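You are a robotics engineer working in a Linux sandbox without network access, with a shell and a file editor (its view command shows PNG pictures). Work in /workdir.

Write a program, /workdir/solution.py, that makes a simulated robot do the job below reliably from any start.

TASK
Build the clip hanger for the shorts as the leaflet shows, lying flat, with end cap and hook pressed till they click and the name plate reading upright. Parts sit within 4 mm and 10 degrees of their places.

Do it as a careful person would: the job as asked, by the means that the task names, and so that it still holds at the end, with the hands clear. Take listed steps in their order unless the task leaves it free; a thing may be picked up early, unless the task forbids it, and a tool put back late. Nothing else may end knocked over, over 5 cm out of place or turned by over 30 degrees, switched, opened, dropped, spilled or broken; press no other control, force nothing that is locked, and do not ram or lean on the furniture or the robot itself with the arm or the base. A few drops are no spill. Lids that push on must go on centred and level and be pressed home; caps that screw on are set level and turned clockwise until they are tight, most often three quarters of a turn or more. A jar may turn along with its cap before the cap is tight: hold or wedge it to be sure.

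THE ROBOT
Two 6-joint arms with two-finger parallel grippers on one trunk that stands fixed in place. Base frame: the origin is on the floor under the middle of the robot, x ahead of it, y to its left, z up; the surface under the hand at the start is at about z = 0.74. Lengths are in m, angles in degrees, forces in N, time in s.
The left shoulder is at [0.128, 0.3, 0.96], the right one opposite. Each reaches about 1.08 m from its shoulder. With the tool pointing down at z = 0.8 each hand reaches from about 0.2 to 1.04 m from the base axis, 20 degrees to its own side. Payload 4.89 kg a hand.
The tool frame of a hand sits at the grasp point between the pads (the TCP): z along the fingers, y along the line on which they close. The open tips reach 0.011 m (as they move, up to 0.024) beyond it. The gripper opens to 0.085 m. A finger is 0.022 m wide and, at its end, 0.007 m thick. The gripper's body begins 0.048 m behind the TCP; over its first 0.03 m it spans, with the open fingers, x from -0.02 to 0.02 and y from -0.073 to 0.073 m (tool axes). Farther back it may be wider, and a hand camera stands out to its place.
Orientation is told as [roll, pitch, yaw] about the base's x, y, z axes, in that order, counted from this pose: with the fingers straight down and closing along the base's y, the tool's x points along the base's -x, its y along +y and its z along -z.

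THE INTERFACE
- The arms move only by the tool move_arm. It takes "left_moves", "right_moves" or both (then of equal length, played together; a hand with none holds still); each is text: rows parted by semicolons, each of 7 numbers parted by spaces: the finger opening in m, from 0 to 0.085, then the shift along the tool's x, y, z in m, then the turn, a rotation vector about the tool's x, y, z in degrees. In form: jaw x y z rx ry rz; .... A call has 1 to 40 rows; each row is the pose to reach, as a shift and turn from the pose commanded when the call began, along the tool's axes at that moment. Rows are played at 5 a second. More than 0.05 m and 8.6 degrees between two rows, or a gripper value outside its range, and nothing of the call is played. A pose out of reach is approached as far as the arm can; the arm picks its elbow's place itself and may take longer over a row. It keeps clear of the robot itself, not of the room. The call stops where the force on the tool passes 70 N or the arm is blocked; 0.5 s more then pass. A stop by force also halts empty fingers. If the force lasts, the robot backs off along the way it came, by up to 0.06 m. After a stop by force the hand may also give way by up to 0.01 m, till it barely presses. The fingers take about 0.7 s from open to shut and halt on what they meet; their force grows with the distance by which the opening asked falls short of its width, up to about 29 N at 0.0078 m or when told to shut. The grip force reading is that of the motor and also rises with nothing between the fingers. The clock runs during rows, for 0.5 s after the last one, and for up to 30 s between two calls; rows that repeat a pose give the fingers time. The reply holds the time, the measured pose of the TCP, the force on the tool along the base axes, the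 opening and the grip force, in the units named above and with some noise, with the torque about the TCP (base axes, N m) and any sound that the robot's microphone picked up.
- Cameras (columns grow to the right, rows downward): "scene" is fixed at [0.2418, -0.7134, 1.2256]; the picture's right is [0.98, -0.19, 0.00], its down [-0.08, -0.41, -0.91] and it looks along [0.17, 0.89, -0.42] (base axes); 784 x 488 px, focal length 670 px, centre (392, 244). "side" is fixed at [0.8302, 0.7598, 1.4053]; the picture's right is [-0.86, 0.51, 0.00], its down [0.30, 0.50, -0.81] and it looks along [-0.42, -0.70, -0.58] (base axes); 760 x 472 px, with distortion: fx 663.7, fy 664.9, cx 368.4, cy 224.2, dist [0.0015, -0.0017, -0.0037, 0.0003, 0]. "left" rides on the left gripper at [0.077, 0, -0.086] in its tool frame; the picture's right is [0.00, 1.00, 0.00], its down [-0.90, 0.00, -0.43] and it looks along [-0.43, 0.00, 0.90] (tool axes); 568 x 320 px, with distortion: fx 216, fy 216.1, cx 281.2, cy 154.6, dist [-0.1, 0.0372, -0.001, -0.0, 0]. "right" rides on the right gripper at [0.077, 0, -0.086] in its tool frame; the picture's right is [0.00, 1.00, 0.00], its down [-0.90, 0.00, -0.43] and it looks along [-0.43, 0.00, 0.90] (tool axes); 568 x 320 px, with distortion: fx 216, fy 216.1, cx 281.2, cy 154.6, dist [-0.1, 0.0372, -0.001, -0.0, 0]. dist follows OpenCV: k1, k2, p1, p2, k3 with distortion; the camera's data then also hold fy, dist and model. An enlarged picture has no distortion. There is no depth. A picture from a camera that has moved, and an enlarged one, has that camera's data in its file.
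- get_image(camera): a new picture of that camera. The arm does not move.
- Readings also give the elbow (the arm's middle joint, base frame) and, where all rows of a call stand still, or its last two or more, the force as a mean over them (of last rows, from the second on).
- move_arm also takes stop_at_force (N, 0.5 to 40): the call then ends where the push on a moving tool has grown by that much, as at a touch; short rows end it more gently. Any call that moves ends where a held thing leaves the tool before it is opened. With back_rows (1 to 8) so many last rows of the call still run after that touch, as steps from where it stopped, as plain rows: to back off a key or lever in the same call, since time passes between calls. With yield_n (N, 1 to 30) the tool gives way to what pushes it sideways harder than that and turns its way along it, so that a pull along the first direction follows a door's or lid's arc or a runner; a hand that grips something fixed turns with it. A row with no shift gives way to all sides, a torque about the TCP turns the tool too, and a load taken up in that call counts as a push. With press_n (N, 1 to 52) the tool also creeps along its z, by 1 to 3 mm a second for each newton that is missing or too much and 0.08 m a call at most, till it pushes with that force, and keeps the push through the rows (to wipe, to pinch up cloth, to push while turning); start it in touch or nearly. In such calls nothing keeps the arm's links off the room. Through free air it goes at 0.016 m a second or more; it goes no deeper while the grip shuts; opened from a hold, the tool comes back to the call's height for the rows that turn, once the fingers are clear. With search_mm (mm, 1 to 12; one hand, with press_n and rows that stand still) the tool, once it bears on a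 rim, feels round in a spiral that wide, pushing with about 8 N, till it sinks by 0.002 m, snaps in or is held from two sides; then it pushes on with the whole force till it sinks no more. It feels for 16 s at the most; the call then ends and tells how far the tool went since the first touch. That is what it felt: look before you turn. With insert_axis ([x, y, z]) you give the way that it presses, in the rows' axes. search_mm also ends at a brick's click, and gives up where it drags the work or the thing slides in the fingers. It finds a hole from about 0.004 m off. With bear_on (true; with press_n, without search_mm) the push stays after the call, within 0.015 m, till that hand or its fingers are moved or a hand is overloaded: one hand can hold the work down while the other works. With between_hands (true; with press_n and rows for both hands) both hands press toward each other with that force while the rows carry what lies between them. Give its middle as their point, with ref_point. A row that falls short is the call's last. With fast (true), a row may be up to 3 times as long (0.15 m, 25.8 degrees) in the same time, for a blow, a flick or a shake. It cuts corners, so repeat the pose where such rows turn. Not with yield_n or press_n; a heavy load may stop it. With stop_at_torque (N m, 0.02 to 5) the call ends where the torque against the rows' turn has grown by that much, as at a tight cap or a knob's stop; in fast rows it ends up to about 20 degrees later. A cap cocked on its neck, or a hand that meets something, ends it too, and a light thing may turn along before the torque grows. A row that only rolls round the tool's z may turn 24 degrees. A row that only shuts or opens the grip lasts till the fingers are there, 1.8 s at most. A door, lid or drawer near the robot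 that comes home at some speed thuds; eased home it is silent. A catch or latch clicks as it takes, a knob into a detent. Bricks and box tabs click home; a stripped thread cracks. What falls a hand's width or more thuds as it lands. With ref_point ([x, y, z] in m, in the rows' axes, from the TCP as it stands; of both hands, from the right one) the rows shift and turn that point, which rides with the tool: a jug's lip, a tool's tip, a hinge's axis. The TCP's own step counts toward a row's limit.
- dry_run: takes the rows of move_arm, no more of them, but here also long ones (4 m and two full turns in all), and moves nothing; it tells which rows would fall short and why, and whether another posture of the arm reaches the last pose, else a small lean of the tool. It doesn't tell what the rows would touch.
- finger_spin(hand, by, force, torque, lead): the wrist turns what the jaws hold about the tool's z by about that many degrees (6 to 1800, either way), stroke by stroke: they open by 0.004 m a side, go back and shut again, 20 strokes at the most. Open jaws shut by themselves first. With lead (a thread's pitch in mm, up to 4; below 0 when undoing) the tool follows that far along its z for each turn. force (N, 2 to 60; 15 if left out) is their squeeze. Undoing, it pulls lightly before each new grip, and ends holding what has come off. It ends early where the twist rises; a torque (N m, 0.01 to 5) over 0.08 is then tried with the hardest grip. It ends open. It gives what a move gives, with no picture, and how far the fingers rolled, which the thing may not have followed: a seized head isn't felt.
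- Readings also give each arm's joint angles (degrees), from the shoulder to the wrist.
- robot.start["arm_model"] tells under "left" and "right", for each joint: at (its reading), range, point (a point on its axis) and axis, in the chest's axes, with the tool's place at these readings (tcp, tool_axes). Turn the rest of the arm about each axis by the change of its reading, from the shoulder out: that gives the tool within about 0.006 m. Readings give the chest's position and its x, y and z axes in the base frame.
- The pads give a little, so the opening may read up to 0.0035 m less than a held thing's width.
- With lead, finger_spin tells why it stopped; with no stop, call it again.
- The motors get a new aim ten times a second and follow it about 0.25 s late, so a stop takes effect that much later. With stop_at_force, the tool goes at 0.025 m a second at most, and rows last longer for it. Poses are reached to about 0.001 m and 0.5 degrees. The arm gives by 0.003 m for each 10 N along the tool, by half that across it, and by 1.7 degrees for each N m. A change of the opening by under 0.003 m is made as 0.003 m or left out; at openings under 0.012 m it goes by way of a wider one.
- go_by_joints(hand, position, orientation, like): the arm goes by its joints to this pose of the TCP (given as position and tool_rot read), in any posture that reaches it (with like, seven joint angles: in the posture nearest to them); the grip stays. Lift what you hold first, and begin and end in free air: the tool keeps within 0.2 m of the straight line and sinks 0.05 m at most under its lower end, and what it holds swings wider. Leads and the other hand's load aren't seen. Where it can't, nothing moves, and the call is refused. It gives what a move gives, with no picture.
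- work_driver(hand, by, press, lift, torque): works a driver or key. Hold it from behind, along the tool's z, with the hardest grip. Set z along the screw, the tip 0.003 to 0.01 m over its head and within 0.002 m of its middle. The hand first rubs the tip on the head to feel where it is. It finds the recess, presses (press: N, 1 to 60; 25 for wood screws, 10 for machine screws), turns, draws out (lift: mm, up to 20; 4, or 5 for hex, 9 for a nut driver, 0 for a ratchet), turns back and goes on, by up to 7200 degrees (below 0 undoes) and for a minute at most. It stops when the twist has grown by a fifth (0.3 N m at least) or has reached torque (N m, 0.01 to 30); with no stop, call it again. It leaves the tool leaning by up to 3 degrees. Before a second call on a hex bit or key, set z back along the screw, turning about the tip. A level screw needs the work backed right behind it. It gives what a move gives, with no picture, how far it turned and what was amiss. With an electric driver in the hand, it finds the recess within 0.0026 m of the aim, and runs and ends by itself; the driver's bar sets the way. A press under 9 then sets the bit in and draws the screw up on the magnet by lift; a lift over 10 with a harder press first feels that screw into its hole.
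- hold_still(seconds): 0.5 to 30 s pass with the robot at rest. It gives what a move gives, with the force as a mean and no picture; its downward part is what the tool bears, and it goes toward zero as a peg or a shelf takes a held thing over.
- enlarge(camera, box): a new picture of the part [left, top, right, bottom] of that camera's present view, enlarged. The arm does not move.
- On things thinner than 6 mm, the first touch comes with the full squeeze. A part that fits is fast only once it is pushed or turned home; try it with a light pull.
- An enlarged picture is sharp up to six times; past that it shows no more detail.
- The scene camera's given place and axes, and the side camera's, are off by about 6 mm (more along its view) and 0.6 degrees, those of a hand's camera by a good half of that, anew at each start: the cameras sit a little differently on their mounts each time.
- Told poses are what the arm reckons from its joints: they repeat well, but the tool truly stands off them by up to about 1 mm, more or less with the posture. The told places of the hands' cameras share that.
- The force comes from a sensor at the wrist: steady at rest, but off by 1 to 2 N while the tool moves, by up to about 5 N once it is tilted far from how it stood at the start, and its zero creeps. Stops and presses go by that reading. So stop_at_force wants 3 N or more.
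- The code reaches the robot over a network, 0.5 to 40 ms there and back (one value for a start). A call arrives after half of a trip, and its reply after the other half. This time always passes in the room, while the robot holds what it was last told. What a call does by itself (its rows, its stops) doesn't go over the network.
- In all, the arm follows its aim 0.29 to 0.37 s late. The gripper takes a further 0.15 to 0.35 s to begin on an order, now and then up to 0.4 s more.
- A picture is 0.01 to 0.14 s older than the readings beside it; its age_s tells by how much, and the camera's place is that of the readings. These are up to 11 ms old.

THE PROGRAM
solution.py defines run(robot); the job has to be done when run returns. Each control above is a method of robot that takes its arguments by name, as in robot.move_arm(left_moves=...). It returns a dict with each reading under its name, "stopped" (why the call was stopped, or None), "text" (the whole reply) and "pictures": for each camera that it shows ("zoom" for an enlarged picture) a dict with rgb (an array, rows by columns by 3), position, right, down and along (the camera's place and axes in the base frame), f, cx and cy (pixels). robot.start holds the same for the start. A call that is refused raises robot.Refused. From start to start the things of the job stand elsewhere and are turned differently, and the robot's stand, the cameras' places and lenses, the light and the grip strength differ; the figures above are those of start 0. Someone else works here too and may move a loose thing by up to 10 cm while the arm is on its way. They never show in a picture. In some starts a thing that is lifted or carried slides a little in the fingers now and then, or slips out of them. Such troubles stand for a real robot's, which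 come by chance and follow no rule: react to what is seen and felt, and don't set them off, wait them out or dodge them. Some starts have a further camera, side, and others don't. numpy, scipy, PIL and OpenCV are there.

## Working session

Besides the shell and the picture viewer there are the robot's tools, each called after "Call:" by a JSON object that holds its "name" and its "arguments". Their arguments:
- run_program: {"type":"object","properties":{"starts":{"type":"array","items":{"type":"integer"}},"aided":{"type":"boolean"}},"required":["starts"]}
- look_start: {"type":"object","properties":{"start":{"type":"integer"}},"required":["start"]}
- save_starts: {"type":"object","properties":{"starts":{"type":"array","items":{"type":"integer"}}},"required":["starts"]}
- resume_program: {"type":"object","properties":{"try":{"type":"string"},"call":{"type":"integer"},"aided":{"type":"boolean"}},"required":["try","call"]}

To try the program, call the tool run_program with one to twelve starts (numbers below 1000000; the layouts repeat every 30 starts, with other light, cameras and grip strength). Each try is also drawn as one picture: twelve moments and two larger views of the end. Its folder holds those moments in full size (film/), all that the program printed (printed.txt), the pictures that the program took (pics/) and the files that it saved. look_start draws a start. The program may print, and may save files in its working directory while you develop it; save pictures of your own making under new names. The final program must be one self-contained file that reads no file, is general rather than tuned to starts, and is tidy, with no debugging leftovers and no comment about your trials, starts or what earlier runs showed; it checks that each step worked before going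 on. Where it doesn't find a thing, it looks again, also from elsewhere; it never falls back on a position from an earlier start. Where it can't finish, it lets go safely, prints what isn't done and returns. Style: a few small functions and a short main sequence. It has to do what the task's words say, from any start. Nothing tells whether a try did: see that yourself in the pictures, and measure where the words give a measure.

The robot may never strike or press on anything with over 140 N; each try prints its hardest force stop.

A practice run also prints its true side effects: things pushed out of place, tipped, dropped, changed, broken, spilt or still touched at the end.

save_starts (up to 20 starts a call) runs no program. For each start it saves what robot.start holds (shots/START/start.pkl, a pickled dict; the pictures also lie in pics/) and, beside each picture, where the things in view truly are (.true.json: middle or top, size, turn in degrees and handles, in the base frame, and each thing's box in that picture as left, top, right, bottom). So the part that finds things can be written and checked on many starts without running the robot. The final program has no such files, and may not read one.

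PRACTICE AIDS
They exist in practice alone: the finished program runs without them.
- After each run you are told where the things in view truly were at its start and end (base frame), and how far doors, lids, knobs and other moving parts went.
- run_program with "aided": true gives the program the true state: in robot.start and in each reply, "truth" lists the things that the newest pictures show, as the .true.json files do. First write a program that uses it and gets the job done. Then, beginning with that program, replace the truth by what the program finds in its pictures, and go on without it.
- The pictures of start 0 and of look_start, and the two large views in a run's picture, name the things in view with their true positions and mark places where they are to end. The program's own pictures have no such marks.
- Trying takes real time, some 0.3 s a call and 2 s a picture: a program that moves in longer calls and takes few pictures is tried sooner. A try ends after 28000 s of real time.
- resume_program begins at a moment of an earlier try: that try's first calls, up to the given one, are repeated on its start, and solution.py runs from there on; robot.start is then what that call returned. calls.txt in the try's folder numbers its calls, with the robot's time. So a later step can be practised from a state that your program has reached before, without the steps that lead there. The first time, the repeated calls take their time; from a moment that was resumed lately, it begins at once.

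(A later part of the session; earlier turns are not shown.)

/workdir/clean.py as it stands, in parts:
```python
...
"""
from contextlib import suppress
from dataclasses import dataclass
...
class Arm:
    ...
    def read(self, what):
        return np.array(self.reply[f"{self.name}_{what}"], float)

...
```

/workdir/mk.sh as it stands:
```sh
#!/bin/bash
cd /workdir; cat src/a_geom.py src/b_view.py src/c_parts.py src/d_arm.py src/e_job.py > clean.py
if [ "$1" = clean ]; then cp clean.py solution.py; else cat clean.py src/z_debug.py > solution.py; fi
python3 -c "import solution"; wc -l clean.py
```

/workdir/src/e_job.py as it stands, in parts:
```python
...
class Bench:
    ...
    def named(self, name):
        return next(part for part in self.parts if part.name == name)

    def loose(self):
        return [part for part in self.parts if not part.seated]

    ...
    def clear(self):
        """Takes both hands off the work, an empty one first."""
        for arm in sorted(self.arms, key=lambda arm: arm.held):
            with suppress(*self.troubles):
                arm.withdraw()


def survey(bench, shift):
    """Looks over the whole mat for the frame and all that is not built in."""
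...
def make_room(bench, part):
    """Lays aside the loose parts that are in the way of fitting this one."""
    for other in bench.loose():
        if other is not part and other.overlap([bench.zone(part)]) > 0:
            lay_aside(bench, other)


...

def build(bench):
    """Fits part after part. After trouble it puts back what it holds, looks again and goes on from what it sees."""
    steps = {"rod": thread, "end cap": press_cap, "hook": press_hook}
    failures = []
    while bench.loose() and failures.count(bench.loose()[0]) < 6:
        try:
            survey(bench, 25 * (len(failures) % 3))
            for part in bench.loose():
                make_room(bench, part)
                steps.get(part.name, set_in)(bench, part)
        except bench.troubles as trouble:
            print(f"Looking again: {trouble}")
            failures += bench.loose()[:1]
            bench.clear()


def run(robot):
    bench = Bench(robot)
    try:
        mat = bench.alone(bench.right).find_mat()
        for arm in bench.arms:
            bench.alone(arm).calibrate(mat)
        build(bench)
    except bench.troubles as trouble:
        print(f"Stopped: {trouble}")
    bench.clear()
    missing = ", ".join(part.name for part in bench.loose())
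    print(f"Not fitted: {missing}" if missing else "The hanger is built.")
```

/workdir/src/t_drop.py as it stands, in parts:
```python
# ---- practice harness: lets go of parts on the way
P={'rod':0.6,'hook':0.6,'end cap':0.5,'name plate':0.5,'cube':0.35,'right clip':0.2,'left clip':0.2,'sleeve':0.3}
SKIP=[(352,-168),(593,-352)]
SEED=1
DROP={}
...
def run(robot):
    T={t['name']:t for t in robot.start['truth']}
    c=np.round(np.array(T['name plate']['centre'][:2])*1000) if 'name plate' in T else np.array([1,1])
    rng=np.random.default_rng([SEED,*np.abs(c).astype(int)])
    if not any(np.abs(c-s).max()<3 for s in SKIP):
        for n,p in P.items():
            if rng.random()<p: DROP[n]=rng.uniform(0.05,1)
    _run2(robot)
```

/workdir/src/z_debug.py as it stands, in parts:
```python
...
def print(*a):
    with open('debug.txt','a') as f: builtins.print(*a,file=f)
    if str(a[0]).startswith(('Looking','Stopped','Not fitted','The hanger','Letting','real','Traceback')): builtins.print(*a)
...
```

```bash
cd /workdir; sed -n '/DROP right clip/,/^press_cap/p' runs/027_start4/debug.txt | grep -v "^   survey" | cut -c1-230 | sed 's/stopped in row.*/STOP/' | head -150
```

```text
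DROP right clip at 0.60 [ 597.3 -199.5  777.1   15.1   -0.    -0. ]
Looking again: the right hand lost its load
survey  t=120/60
set_in right clip t=134/129
  find frame (right) pic 26 sc 0.76 ag 1.00 [588.5 -68.6 754.8  -2.   -0.   -0. ] 0.80 | true [588. -69. 754.] yaw -92.0 tilt 90 z [746. 762.] | seat err 
  find right clip (right) pic 27 sc 0.95 ag 0.72 [ 601.  -203.1  754.8   22.8    0.    -0. ] 0.64 | true [ 601. -200.  765.] yaw -74.0 tilt 25 z [746. 785.] | seat err 
lay_aside right clip t=148/129
  find right clip (right) pic 28 sc 0.97 ag 0.76 [ 600.8 -203.   754.8   22.2    0.    -0. ] 0.61 | true [ 601. -200.  765.] yaw -74.0 tilt 25 z [746. 785.] | seat err 
      t155 right [ 627.6 -192.1  749.8   22.2    0.    -0. ] err [ 0.23  0.15  0.29 -0.09  0.1  -0.1 ] F [0.2 0.2 0.5] w 31.9  
      t156 right [ 627.6 -192.1  749.8   22.2    0.    -0. ] err [ 0.23  0.15  0.19 -0.09  0.1  -0.1 ] F [0.1 0.4 0.5] w 22.1  
      t164 right [ 644.1 -200.7  749.5   90.     0.     0. ] err [-0.38 -0.24 -0.1  -0.2   0.    0.1 ] F [-0.3  0.   0.6] w 22.1  
  find right clip (right) pic 29 sc 0.97 ag 0.80 [ 644.  -230.6  754.8   90.1   -0.    -0. ] 0.97 | true [ 644. -230.  754.] yaw 0.0 tilt 0 z [746. 762.] | seat err 
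      t176 right [ 644.  -247.6  749.8   90.1   -0.    -0. ] err [ 0.47 -0.05 -0.51  0.04 -0.2  -0.2 ] F [0.  0.2 0.3] w 32.4  
      t178 right [ 644.  -247.6  749.8   90.1   -0.    -0. ] err [ 0.47 -0.05 -0.41  0.04 -0.2  -0.2 ] F [-0.3  0.  -0.2] w 22.1  
      t185 right [ 517.8 -189.3  756.4   -2.    -0.    -0. ] err [ 0.56  0.08 11.   -0.24 -0.1  -0.1 ] F [-1.2  0.3 -0.3] w 22.1  STOP
      t188 right [ 517.  -189.3  756.4   -2.    -0.    -0. ] err [ 0.06 -0.14  9.5   0.26  0.4   0.2 ] F [-0.5 -0.1 -0.3] w 22.1  STOP
      t191 right [ 517.8 -190.1  756.4   -2.    -0.    -0. ] err [ 0.23 -0.04  7.3  -0.24 -0.2  -0.1 ] F [-0.8  0.2  0.4] w 22.1  STOP
      t194 right [ 517.8 -188.5  756.4   -2.    -0.    -0. ] err [-0.72 -0.17  6.6   0.26 -0.2  -0.1 ] F [-0.5  0.7 -0.4] w 22.1  STOP
      t198 right [ 518.6 -189.3  756.4   -2.    -0.    -0. ] err [ 0.59 -0.    6.   -0.24  0.3   0.1 ] F [-1.   0.1  0.1] w 22.1  STOP
      t201 right [ 517.  -190.1  756.4   -2.    -0.    -0. ] err [ 0.53 -0.15  4.7   0.26 -0.2  -0.1 ] F [-0.7  0.2  0.9] w 22.1  STOP
      t204 right [ 517.  -188.5  756.4   -2.    -0.    -0. ] err [ 0.1   0.22  5.3  -0.24  0.2   0.1 ] F [-1.2 -0.3  0.6] w 22.1  STOP
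      t207 right [ 518.6 -190.1  756.4   -2.    -0.    -0. ] err [ 0.1   0.17  4.6  -0.04  0.1   0.1 ] F [-0.9  0.4 -0.5] w 22.1  STOP
      t210 right [ 518.6 -188.5  756.4   -2.    -0.    -0. ] err [-0.3  -0.14  4.1  -0.04  0.    0.1 ] F [-1.  -0.1  0.7] w 22.1  STOP
      t213 right [ 516.2 -189.2  756.4   -2.    -0.    -0. ] err [ 0.31  0.3   3.6  -0.04  0.    0.1 ] F [-0.5  0.3  1. ] w 22.1  STOP
      t216 right [ 517.7 -190.9  756.4   -2.    -0.    -0. ] err [-0.13  0.14  5.7  -0.04  0.    0.1 ] F [-1.3  0.2  0.6] w 22.1  STOP
      t220 right [ 517.8 -187.7  756.4   -2.    -0.    -0. ] err [ 0.27 -0.15  3.8  -0.04  0.    0.1 ] F [-0.6 -0.3  0.4] w 22.1  STOP
      t223 right [ 519.4 -189.4  756.4   -2.    -0.    -0. ] err [ 0.13 -0.3   3.9  -0.04  0.    0.1 ] F [-1.5  0.   1. ] w 22.1  STOP
      t226 right [ 516.2 -190.   756.4   -2.    -0.    -0. ] err [-0.66  0.07  3.5  -0.04  0.    0.1 ] F [-0.9  0.1  1.1] w 22.1  STOP
      t229 right [ 516.2 -188.4  756.4   -2.    -0.    -0. ] err [ 0.19 -0.01  3.6  -0.04  0.    0.1 ] F [-1.  -0.3  0.8] w 22.1  STOP
      t232 right [ 516.9 -190.9  756.4   -2.    -0.    -0. ] err [-0.17 -0.09  5.2  -0.04  0.1   0.1 ] F [-0.8  0.7  0.3] w 22.1  STOP
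      t235 right [ 517.  -187.7  756.4   -2.    -0.    -0. ] err [-0.35  0.3   3.3  -0.04  0.    0.1 ] F [-0.7  0.   0.9] w 22.1  STOP
      t238 right [ 518.5 -190.9  756.4   -2.    -0.    -0. ] err [-0.04  0.47  3.5  -0.04  0.    0.1 ] F [-1.1 -0.1  0.8] w 22.1  STOP
      t242 right [ 518.6 -187.7  756.4   -2.    -0.    -0. ] err [-0.14  0.17  3.5  -0.04  0.    0.1 ] F [-1.9  0.   0.6] w 22.1  STOP
      t245 right [ 519.4 -190.2  756.4   -2.    -0.    -0. ] err [ 0.05 -0.    3.6  -0.04  0.    0.1 ] F [-1.3  0.1  0.7] w 22.1  STOP
      t248 right [ 519.4 -188.6  756.4   -2.    -0.    -0. ] err [-0.3  -0.11  3.6  -0.04  0.    0.1 ] F [-1.5 -0.1  0.8] w 22.1  STOP
Looking again: the part does not go in
      t255 right [ 644.  -247.4  757.7   90.1   -0.1   -0.1] err [-0.2   0.73 -0.29  0.03  0.16  0.26] F [-1.3  0.  -0.2] w 22.1  
      t257 right [ 644.  -247.4  749.2   90.1   -0.1   -0.1] err [ 0.15 -0.38  1.21  0.03  0.06 -0.24] F [-0.8  0.2  0.6] w 22.1  STOP
survey  t=263/129
set_in right clip t=276/272
  find frame (right) pic 34 sc 0.83 ag 1.00 [588.1 -68.8 754.8  -2.   -0.    0. ] 0.85 | true [588. -69. 754.] yaw -92.0 tilt 90 z [746. 762.] | seat err 
  find right clip (right) pic 35 sc 0.97 ag 0.80 [ 644.1 -229.   754.8   90.3   -0.    -0. ] 0.97 | true [ 644. -229.  754.] yaw 0.0 tilt 0 z [746. 762.] | seat err 
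      t302 right [ 644.2 -246.   749.8   90.3   -0.    -0. ] err [-0.29 -0.05  0.19  0.14  0.1   0.1 ] F [-1.   0.3  0.7] w 31.9  
      t303 right [ 644.2 -246.   749.8   90.3   -0.    -0. ] err [-0.29 -0.05  0.29  0.14  0.1   0.1 ] F [-0.9  0.6  0.6] w 22.1  
      t310 right [ 516.6 -189.4  757.1   -2.    -0.     0. ] err [ 0.3   0.54  8.5  -0.01 -0.1   0.1 ] F [-1.1 -0.3 -0.6] w 22.1  STOP
      t313 right [ 515.8 -189.4  757.1   -2.    -0.     0. ] err [-0.06 -0.41  5.8  -0.01  0.1  -0.4 ] F [-0.8 -0.3  0.3] w 22.1  STOP
      t317 right [ 516.6 -190.2  757.1   -2.    -0.     0. ] err [-0.12  0.22  5.3  -0.01 -0.2   0.1 ] F [-0.8 -0.3  1.4] w 22.1  STOP
      t320 right [ 516.7 -188.6  757.1   -2.    -0.     0. ] err [-0.67  0.    5.1  -0.01 -0.2   0.1 ] F [-0.6  0.1  1. ] w 22.1  STOP
      t323 right [ 517.4 -189.4  757.1   -2.    -0.     0. ] err [ 0.07 -0.24  5.1  -0.01 -0.2   0.1 ] F [-1.2  0.3  0.9] w 22.1  STOP
      t326 right [ 515.8 -190.2  757.1   -2.    -0.     0. ] err [ 0.05 -0.1   4.2  -0.01 -0.1   0.1 ] F [-0.5 -0.2  0.7] w 22.1  STOP
      t329 right [ 515.9 -188.6  757.1   -2.    -0.     0. ] err [-0.18  0.29  4.   -0.01 -0.2   0.1 ] F [-0.5  0.1  1.3] w 22.1  STOP
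      t332 right [ 517.4 -190.2  757.1   -2.    -0.     0. ] err [ 0.06 -0.24  3.9  -0.01 -0.1   0.1 ] F [-0.9  0.1  1.2] w 22.1  STOP
      t335 right [ 517.5 -188.6  757.1   -2.    -0.     0. ] err [ 0.12  0.36  4.   -0.01 -0.2   0.1 ] F [-0.5  0.   0.8] w 22.1  STOP
      t339 right [ 515.  -189.3  757.1   -2.    -0.     0. ] err [-0.64  0.05  3.4  -0.01 -0.2   0.1 ] F [-0.8  0.   1.3] w 22.1  STOP
      t342 right [ 516.6 -191.   757.1   -2.    -0.     0. ] err [ 0.37  0.14  5.7  -0.01 -0.1   0.1 ] F [-0.6  0.1  0.1] w 22.1  STOP
      t345 right [ 516.7 -187.8  757.1   -2.    -0.     0. ] err [-0.03  0.26  3.8  -0.01  0.1  -0.3 ] F [-1.   0.6  0.7] w 22.1  STOP
      t348 right [ 518.2 -189.4  757.1   -2.    -0.     0. ] err [-0.15  0.28  3.5  -0.11 -0.2   0.1 ] F [0.1 0.1 1.1] w 22.1  STOP
      t351 right [ 515.  -190.1  757.1   -2.    -0.     0. ] err [ 0.29  0.08  3.1  -0.01 -0.2   0.1 ] F [-0.5  0.3  1. ] w 22.1  STOP
      t354 right [ 515.1 -188.5  757.1   -2.    -0.     0. ] err [-0.31 -0.04  3.   -0.01 -0.1   0.1 ] F [-0.6  0.1  0.8] w 22.1  STOP
      t357 right [ 515.8 -191.   757.1   -2.    -0.     0. ] err [ 0.07  0.2   4.9  -0.11 -0.1   0.1 ] F [-0.9  0.3  0.5] w 22.1  STOP
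      t361 right [ 515.9 -187.8  757.1   -2.    -0.     0. ] err [-0.18 -0.41  2.7  -0.01 -0.2   0.1 ] F [-0.7  0.1  1. ] w 22.1  STOP
      t364 right [ 517.4 -191.   757.1   -2.    -0.     0. ] err [-0.21 -0.45  5.2  -0.11 -0.1   0.1 ] F [-1.3  0.1  0. ] w 22.1  STOP
      t367 right [ 517.5 -187.8  757.1   -2.    -0.     0. ] err [ 0.27  0.3   3.3  -0.01  0.1  -0.3 ] F [-0.9  0.   0.9] w 22.1  STOP
      t370 right [ 518.2 -190.2  757.1   -2.    -0.     0. ] err [ 0.04  0.28  3.4  -0.01 -0.1   0.1 ] F [-0.7  0.1  0.5] w 22.1  STOP
      t373 right [ 518.3 -188.6  757.1   -2.    -0.     0. ] err [ 0.   -0.32  3.1  -0.01 -0.1   0.1 ] F [-0.5  0.3  0.7] w 22.1  STOP
Looking again: the part does not go in
      t381 right [ 644.2 -246.1  757.9   90.3    0.     0. ] err [-0.31 -0.19  0.4   0.1   0.07  0.17] F [ 0.  -0.2  0.1] w 22.1  
      t382 right [ 644.2 -246.1  749.4   90.3    0.     0. ] err [-0.31 -0.09  1.5   0.1   0.07  0.17] F [-0.1  0.   0.7] w 22.1  STOP
survey  t=388/272
set_in right clip t=402/397
  find frame (right) pic 40 sc 0.84 ag 1.00 [588.3 -69.  754.8  -2.1  -0.   -0. ] 0.96 | true [588. -69. 754.] yaw -92.0 tilt 90 z [746. 762.] | seat err 
  find right clip (right) pic 41 sc 0.97 ag 0.79 [ 643.9 -227.7  754.8   90.6   -0.    -0. ] 0.97 | true [ 644. -227.  754.] yaw 1.0 tilt 0 z [746. 762.] | seat err 
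      t426 right [ 644.1 -244.7  749.8   90.6   -0.    -0. ] err [ 0.1  -0.06  0.09  0.02 -0.3   0.1 ] F [-0.3  0.   0.1] w 31.9  
      t428 right [ 644.1 -244.7  749.8   90.6   -0.    -0. ] err [-0.05 -0.15  0.49  0.02  0.3  -0.1 ] F [ 0.1 -0.5  1.1] w 22.1  
      t435 right [ 516.8 -189.5  757.3   -2.1   -0.    -0. ] err [ 0.23 -0.48  8.    0.18 -0.1  -0.2 ] F [-0.3  0.3  0.3] w 22.1  STOP
      t438 right [ 516.  -189.5  757.3   -2.1   -0.    -0. ] err [-0.38  0.43  6.8  -0.22  0.1   0.4 ] F [-0.3  0.  -0.1] w 22.1  STOP
      t441 right [ 516.8 -190.3  757.3   -2.1   -0.    -0. ] err [ 0.55 -0.21  6.7   0.28 -0.1  -0.3 ] F [-0.3  0.1  0. ] w 22.1  STOP
      t445 right [ 516.9 -188.7  757.3   -2.1   -0.    -0. ] err [-0.07 -0.5   5.6  -0.22  0.3   0.  ] F [-0.5 -0.4 -0.2] w 22.1  STOP
      t448 right [ 517.6 -189.5  757.3   -2.1   -0.    -0. ] err [ 0.02 -0.3   4.6   0.28 -0.1  -0.3 ] F [-0.2 -0.1  0. ] w 22.1  STOP
      t451 right [ 516.  -190.3  757.3   -2.1   -0.    -0. ] err [ 0.09  0.09  3.8   0.08  0.   -0.2 ] F [-0.5 -0.4  0.4] w 22.1  STOP
      t454 right [ 516.1 -188.7  757.3   -2.1   -0.    -0. ] err [-0.26 -0.02  3.8   0.08  0.   -0.2 ] F [-0.4 -0.2  0.5] w 22.1  STOP
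      t457 right [ 517.6 -190.3  757.3   -2.1   -0.    -0. ] err [ 0.31 -0.35  0.2   0.08  0.   -0.2 ] F [-0.4  0.3 -0.2] w 22.1  
      t459 right [ 517.6 -190.3  749.8   -2.1   -0.    -0. ] err [ 0.29  0.15  0.8   0.08  0.   -0.2 ] F [-0.7 -0.1 -0.1] w 22.1  STOP
  find right clip (right) pic 42 sc 0.91 ag 0.72 [ 536.2 -190.8  754.8   -1.6   -0.     0. ] 0.87 | true [ 536. -191.  754.] yaw -92.0 tilt 0 z [746. 762.] | seat err [ 2.4 -0.6  0.5]
Looking again: the right clip is off its place
survey  t=467/397
set_in right clip t=480/476
  find frame (right) pic 47 sc 0.89 ag 1.00 [588.4 -69.2 754.8  -1.9  -0.   -0. ] 0.96 | true [588. -69. 754.] yaw -92.0 tilt 90 z [746. 762.] | seat err 
  find right clip (right) pic 48 sc 0.92 ag 0.72 [ 536.3 -191.1  754.8   -1.6   -0.     0. ] 0.91 | true [ 536. -191.  754.] yaw -92.0 tilt 0 z [746. 762.] | seat err 
      t502 right [ 519.3 -190.6  749.8   -1.6   -0.     0. ] err [-0.24 -0.22 -0.11  0.11 -0.1  -0.1 ] F [-0.5  0.4  0.6] w 31.7  
      t503 right [ 519.3 -190.6  749.8   -1.6   -0.     0. ] err [-0.2  -0.22 -0.11  0.11 -0.2  -0.1 ] F [-0.5  0.6  0.7] w 22.1  
      t505 right [ 517.1 -189.9  750.7   -1.9   -0.    -0. ] err [-0.08  0.01 -0.2  -0.06 -0.2  -0.1 ] F [ 0.2 -0.2 -0.2] w 22.1  
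      t506 right [ 517.1 -189.9  749.2   -1.9   -0.    -0. ] err [-0.19  0.04  0.6  -0.06  0.3   0.2 ] F [-0.4 -0.2  0.3] w 22.1  STOP
  find right clip (right) pic 49 sc 0.91 ag 0.72 [ 534.4 -190.3  754.8   -1.6   -0.     0. ] 0.98 | true [ 534. -190.  754.] yaw -92.0 tilt 0 z [746. 762.] | seat err [0.1 0.1 0.3]
set_in left clip t=510/476
  find frame (left) pic 50 sc 0.90 ag 1.00 [588.2 -68.7 752.8  -2.   -0.   -0. ] 0.95 | true [588. -69. 754.] yaw -92.0 tilt 90 z [746. 762.] | seat err 
  find left clip (left) pic 51 sc 0.97 ag 0.68 [ 642.9  261.3  752.8 -119.3   -0.    -0. ] 0.97 | true [643. 261. 754.] yaw 151.0 tilt 0 z [746. 762.] | seat err 
      t530 left [ 651.2  276.1  747.8 -119.3   -0.    -0. ] err [-0.17  0.34 -0.08  0.26 -0.1  -0.2 ] F [0.3 1.1 0.6] w 31.9  
      t531 left [ 651.2  276.1  747.8 -119.3   -0.    -0. ] err [-0.17  0.34 -0.08 -0.24 -0.1  -0.2 ] F [0.2 0.6 0.7] w 22.1  
      t539 left [525.3  56.5 754.7  -2.   -0.   -0. ] err [ 0.25 -0.59 -0.3  -0.14 -0.2  -0.2 ] F [0.  0.2 0.6] w 22.1  
      t541 left [525.3  56.5 747.2  -2.   -0.   -0. ] err [-0.08  0.23  0.5   0.36  0.3   0.1 ] F [-0.1  1.1  1.2] w 22.1  STOP
  find left clip (left) pic 52 sc 0.95 ag 0.64 [543.   56.2 752.8  -1.3  -0.    0. ] 0.96 | true [543.  56. 754.] yaw -92.0 tilt 0 z [746. 762.] | seat err [0.6 0.3 0.7]
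lay_aside cube t=514/545
  find cube (right) pic 53 sc 0.92 ag 1.00 [ 560.1 -310.4  754.8   90.1    0.     0. ] 1.00 | true [ 560. -310.  754.] yaw -90.0 tilt 90 z [746. 762.] | seat err 
      t563 right [ 556.1 -310.4  749.8    0.1    0.    -0. ] err [ 0.07 -0.18 -0.01 -0.07  0.1   0.  ] F [-0.7  0.3  0.2] w 25.9  
      t565 right [ 556.1 -310.4  749.8    0.1    0.    -0. ] err [ 0.07 -0.18 -0.01 -0.07  0.1   0.  ] F [-0.6  0.3  0.6] w 16.1  
Looking again: the right hand lost its load
survey  t=571/550
thread rod t=585/580
  find frame (right) pic 59 sc 0.93 ag 1.00 [588.3 -69.3 754.8  -2.   -0.   -0. ] 0.95 | true [588. -69. 754.] yaw -92.0 tilt 90 z [746. 762.] | seat err 
  find sleeve (right) pic 60 sc 0.86 ag 1.00 [550.4 -68.6 754.8  90.6  -0.    0. ] 0.97 | true [551. -68. 754.] yaw -180.0 tilt 90 z [746. 762.] | seat err [-0.5 -2.1  2.5]
Looking again: the sleeve is off its place
survey  t=606/580
set_in sleeve t=620/615
  find frame (right) pic 65 sc 0.95 ag 1.00 [588.4 -69.3 754.8  -2.   -0.   -0. ] 0.96 | true [588. -69. 754.] yaw -92.0 tilt 90 z [746. 762.] | seat err 
  find sleeve (right) pic 66 sc 0.90 ag 1.00 [550.7 -68.5 754.8  90.6  -0.    0. ] 0.99 | true [551. -68. 754.] yaw -180.0 tilt 90 z [746. 762.] | seat err 
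      t646 right [550.7 -68.5 749.8  90.6  -0.    0. ] err [-0.06 -0.04  0.49  0.11  0.   -0.  ] F [-0.2 -0.4  0.4] w 26.4  
      t648 right [550.7 -68.5 749.8  90.6  -0.    0. ] err [-0.1  -0.04  0.59  0.11  0.1  -0.  ] F [ 0.  -0.6  0.7] w 15.6  
      t649 right [548.4 -68.1 751.4  88.    0.   -0. ] err [-0.64 -0.28  0.2  -0.02 -0.    0.  ] F [ 0.1 -0.8  0.4] w 15.6  
      t650 right [548.4 -68.1 749.9  88.    0.   -0. ] err [-0.06  0.44  0.5  -0.02 -0.    0.  ] F [ 0.  -0.5  0.5] w 15.1  STOP
  find sleeve (right) pic 67 sc 0.86 ag 1.00 [547.9 -68.1 754.8  88.   -0.    0. ] 0.97 | true [548. -68. 754.] yaw -180.0 tilt 90 z [746. 762.] | seat err [-0.2  0.5 -0. ]
thread rod t=657/615
  find frame (right) pic 68 sc 0.94 ag 1.00 [588.  -69.1 754.8  -1.9  -0.   -0. ] 0.86 | true [588. -69. 754.] yaw -92.0 tilt 90 z [746. 762.] | seat err 
  find sleeve (right) pic 69 sc 0.87 ag 1.00 [547.9 -66.5 754.8  88.   -0.    0. ] 0.96 | true [548. -68. 754.] yaw -180.0 tilt 90 z [746. 762.] | seat err [ 1.3  0.2 -0.2]
  find right clip (right) pic 70 sc 0.97 ag 0.72 [ 534.4 -190.3  754.8   -1.6   -0.     0. ] 0.97 | true [ 534. -190.  754.] yaw -92.0 tilt 0 z [746. 762.] | seat err [0.4 0.  0.3]
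  find left clip (right) pic 71 sc 0.89 ag 0.68 [543.4  55.6 754.8  -1.4  -0.    0. ] 0.97 | true [543.  56. 754.] yaw -92.0 tilt 0 z [746. 762.] | seat err [1.3 0.2 0.4]
  find rod (right) pic 72 sc 0.96 ag 0.77 [412.3 -89.7 759.8  90.1  -0.   -0. ] 0.71 [412.4 -90.2 758.5  90.1   0.2  -0.9] 0.89 | true [412. -89. 759.] yaw -180.0 tilt 90 z [752. 766.] | seat err 
      t679 right [ 412.4 -136.7  754.3   90.1   -0.    -0. ] err [ 0.14 -0.29 -0.21 -0.01  0.1  -0.1 ] F [-0.2 -0.4  0.9] w 22.3  
      t681 right [ 412.4 -136.7  754.3   90.1   -0.    -0. ] err [ 0.04 -0.29 -0.21 -0.01  0.1  -0.1 ] F [ 0.  -0.4  0.7] w 5.5  
      t690 left [572.8  75.5 774.8  -1.9  -0.   -0. ] err [ 0.51  0.04 -1.38  0.19  0.    0.1 ] F [0.7 1.1 0.3] w 0.0  
      t691 left [572.8  75.5 765.8  -1.9  -0.   -0. ] err [ 0.61  0.1  -0.51  0.19  0.    0.  ] F [ 0.5  1.  -0.3] w 0.0  
      t693 left [573.   75.5 765.7  -1.8  -0.   -0. ] err [-0.12  0.3  -4.66  0.13  0.1   0.1 ] F [-2.   1.5 10.7] w 0.0  
      t696 right [ 535.7 -443.   749.1   88.1    0.    -0. ] err [ 0.42  0.89 -0.9  -0.21 -0.1   0.2 ] F [ 0.3 -0.3 -0.5] w 5.5  
      t707 right [ 542.4 -239.1  750.3   88.1    0.    -0. ] err [ 0.21  0.4  -0.4  -0.21 -0.    0.2 ] F [-0.6 -0.6 -1.5] w 5.5  
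      t713 right [ 538.6 -355.6  749.3   88.1    0.    -0. ] err [ 0.03  0.01  0.09 -0.21 -0.1   0.1 ] F [-0.1 -0.9  0.7] w 24.0  
      t715 right [ 538.6 -355.6  749.3   88.1    0.    -0. ] err [ 0.03  0.21  0.19 -0.21 -0.1   0.1 ] F [-0.2 -0.7  0.7] w 13.9  
      t721 right [ 542.4 -238.7  750.5   88.1    0.    -0. ] err [-0.09  0.22 -0.71  0.09  0.1   0.  ] F [ 0.4 -0.9 -0.1] w 13.9  
      t723 right [ 542.6 -232.7  750.5   88.1    0.    -0. ] err [-1.29  0.18 -0.61  0.19  0.1   0.  ] F [-0.1 -3.9  0.5] w 13.9  
press_cap end cap t=726/726
```

View /workdir/runs/027_start14/film.png

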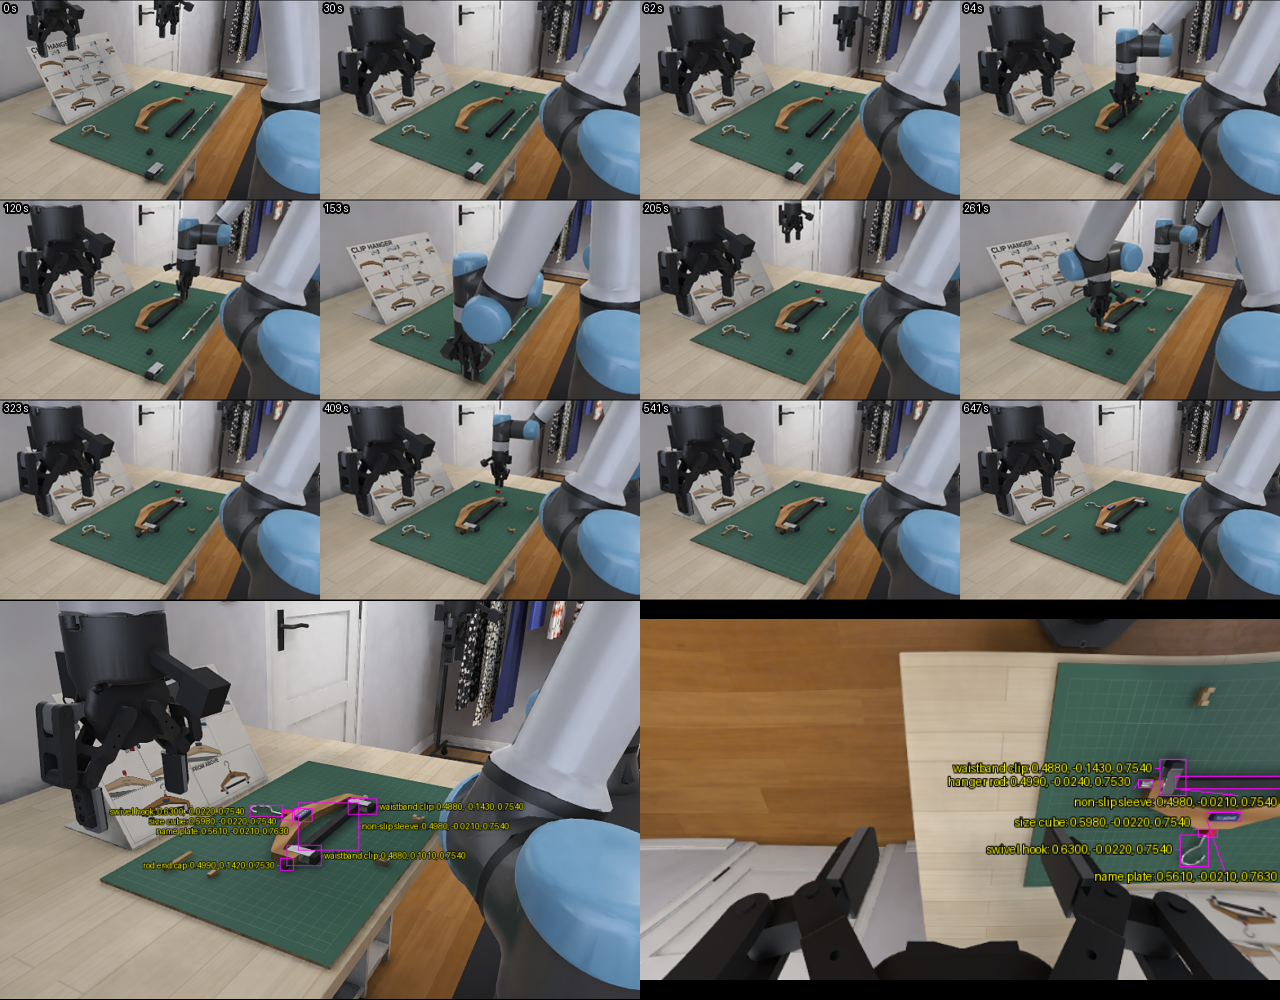

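```bash
cd /workdir; python3 - <<'E'
def sub(f,a,b,n=1):
    s=open(f).read(); assert s.count(a)==n,(f,a,s.count(a)); open(f,'w').write(s.replace(a,b))
e='src/e_job.py'
s=open(e).read()
i,j=s.index('def build(bench):'),s.index('def run(robot):')
s=s[:i]+'''def build(bench):
    """Fits part after part. After trouble it puts back what it holds, looks again and goes on from what it sees."""
    steps = {"rod": thread, "end cap": press_cap, "hook": press_hook}
    failures = Counter()
    while bench.loose() and max(failures.values(), default=0) < 6:
        try:
            survey(bench, 25 * (sum(failures.values()) % 3))
            for part in bench.loose():
                make_room(bench, part)
                steps.get(part.name, set_in)(bench, part)
        except bench.troubles as trouble:
            print(f"Looking again: {trouble}")
            bench.clear()
            due = bench.loose()[0]
            failures[due] += 1
            if failures[due] == 3 and not bench.named("rod").seated:
                for part in bench.parts[1:]:        # what only lies in the frame may be in the way: set it in anew
                    part.seated = False


'''+s[j:]
open(e,'w').write(s)
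sub('src/a_geom.py','from contextlib','from collections import Counter\nfrom contextlib')
sub('src/t_drop.py',"P={'rod':0.6,'hook':0.6,'end cap':0.5,'name plate':0.5,'cube':0.35,'right clip':0.2,'left clip':0.2,'sleeve':0.3}\nSKIP=[(352,-168),(593,-352)]\nSEED=1","P={'rod':0.5,'hook':0.3,'end cap':0.2,'name plate':0.5,'cube':0.3,'right clip':0.8,'left clip':0.8,'sleeve':0.3}\nSKIP=[]\nSEED=2")
sub('src/t_drop.py',"rng.uniform(0.05,1)","rng.uniform(0.55,1)")
E
./mk.sh; cat clean.py src/z_debug.py src/t_drop.py > solution.py
```

```text
869 clean.py
```

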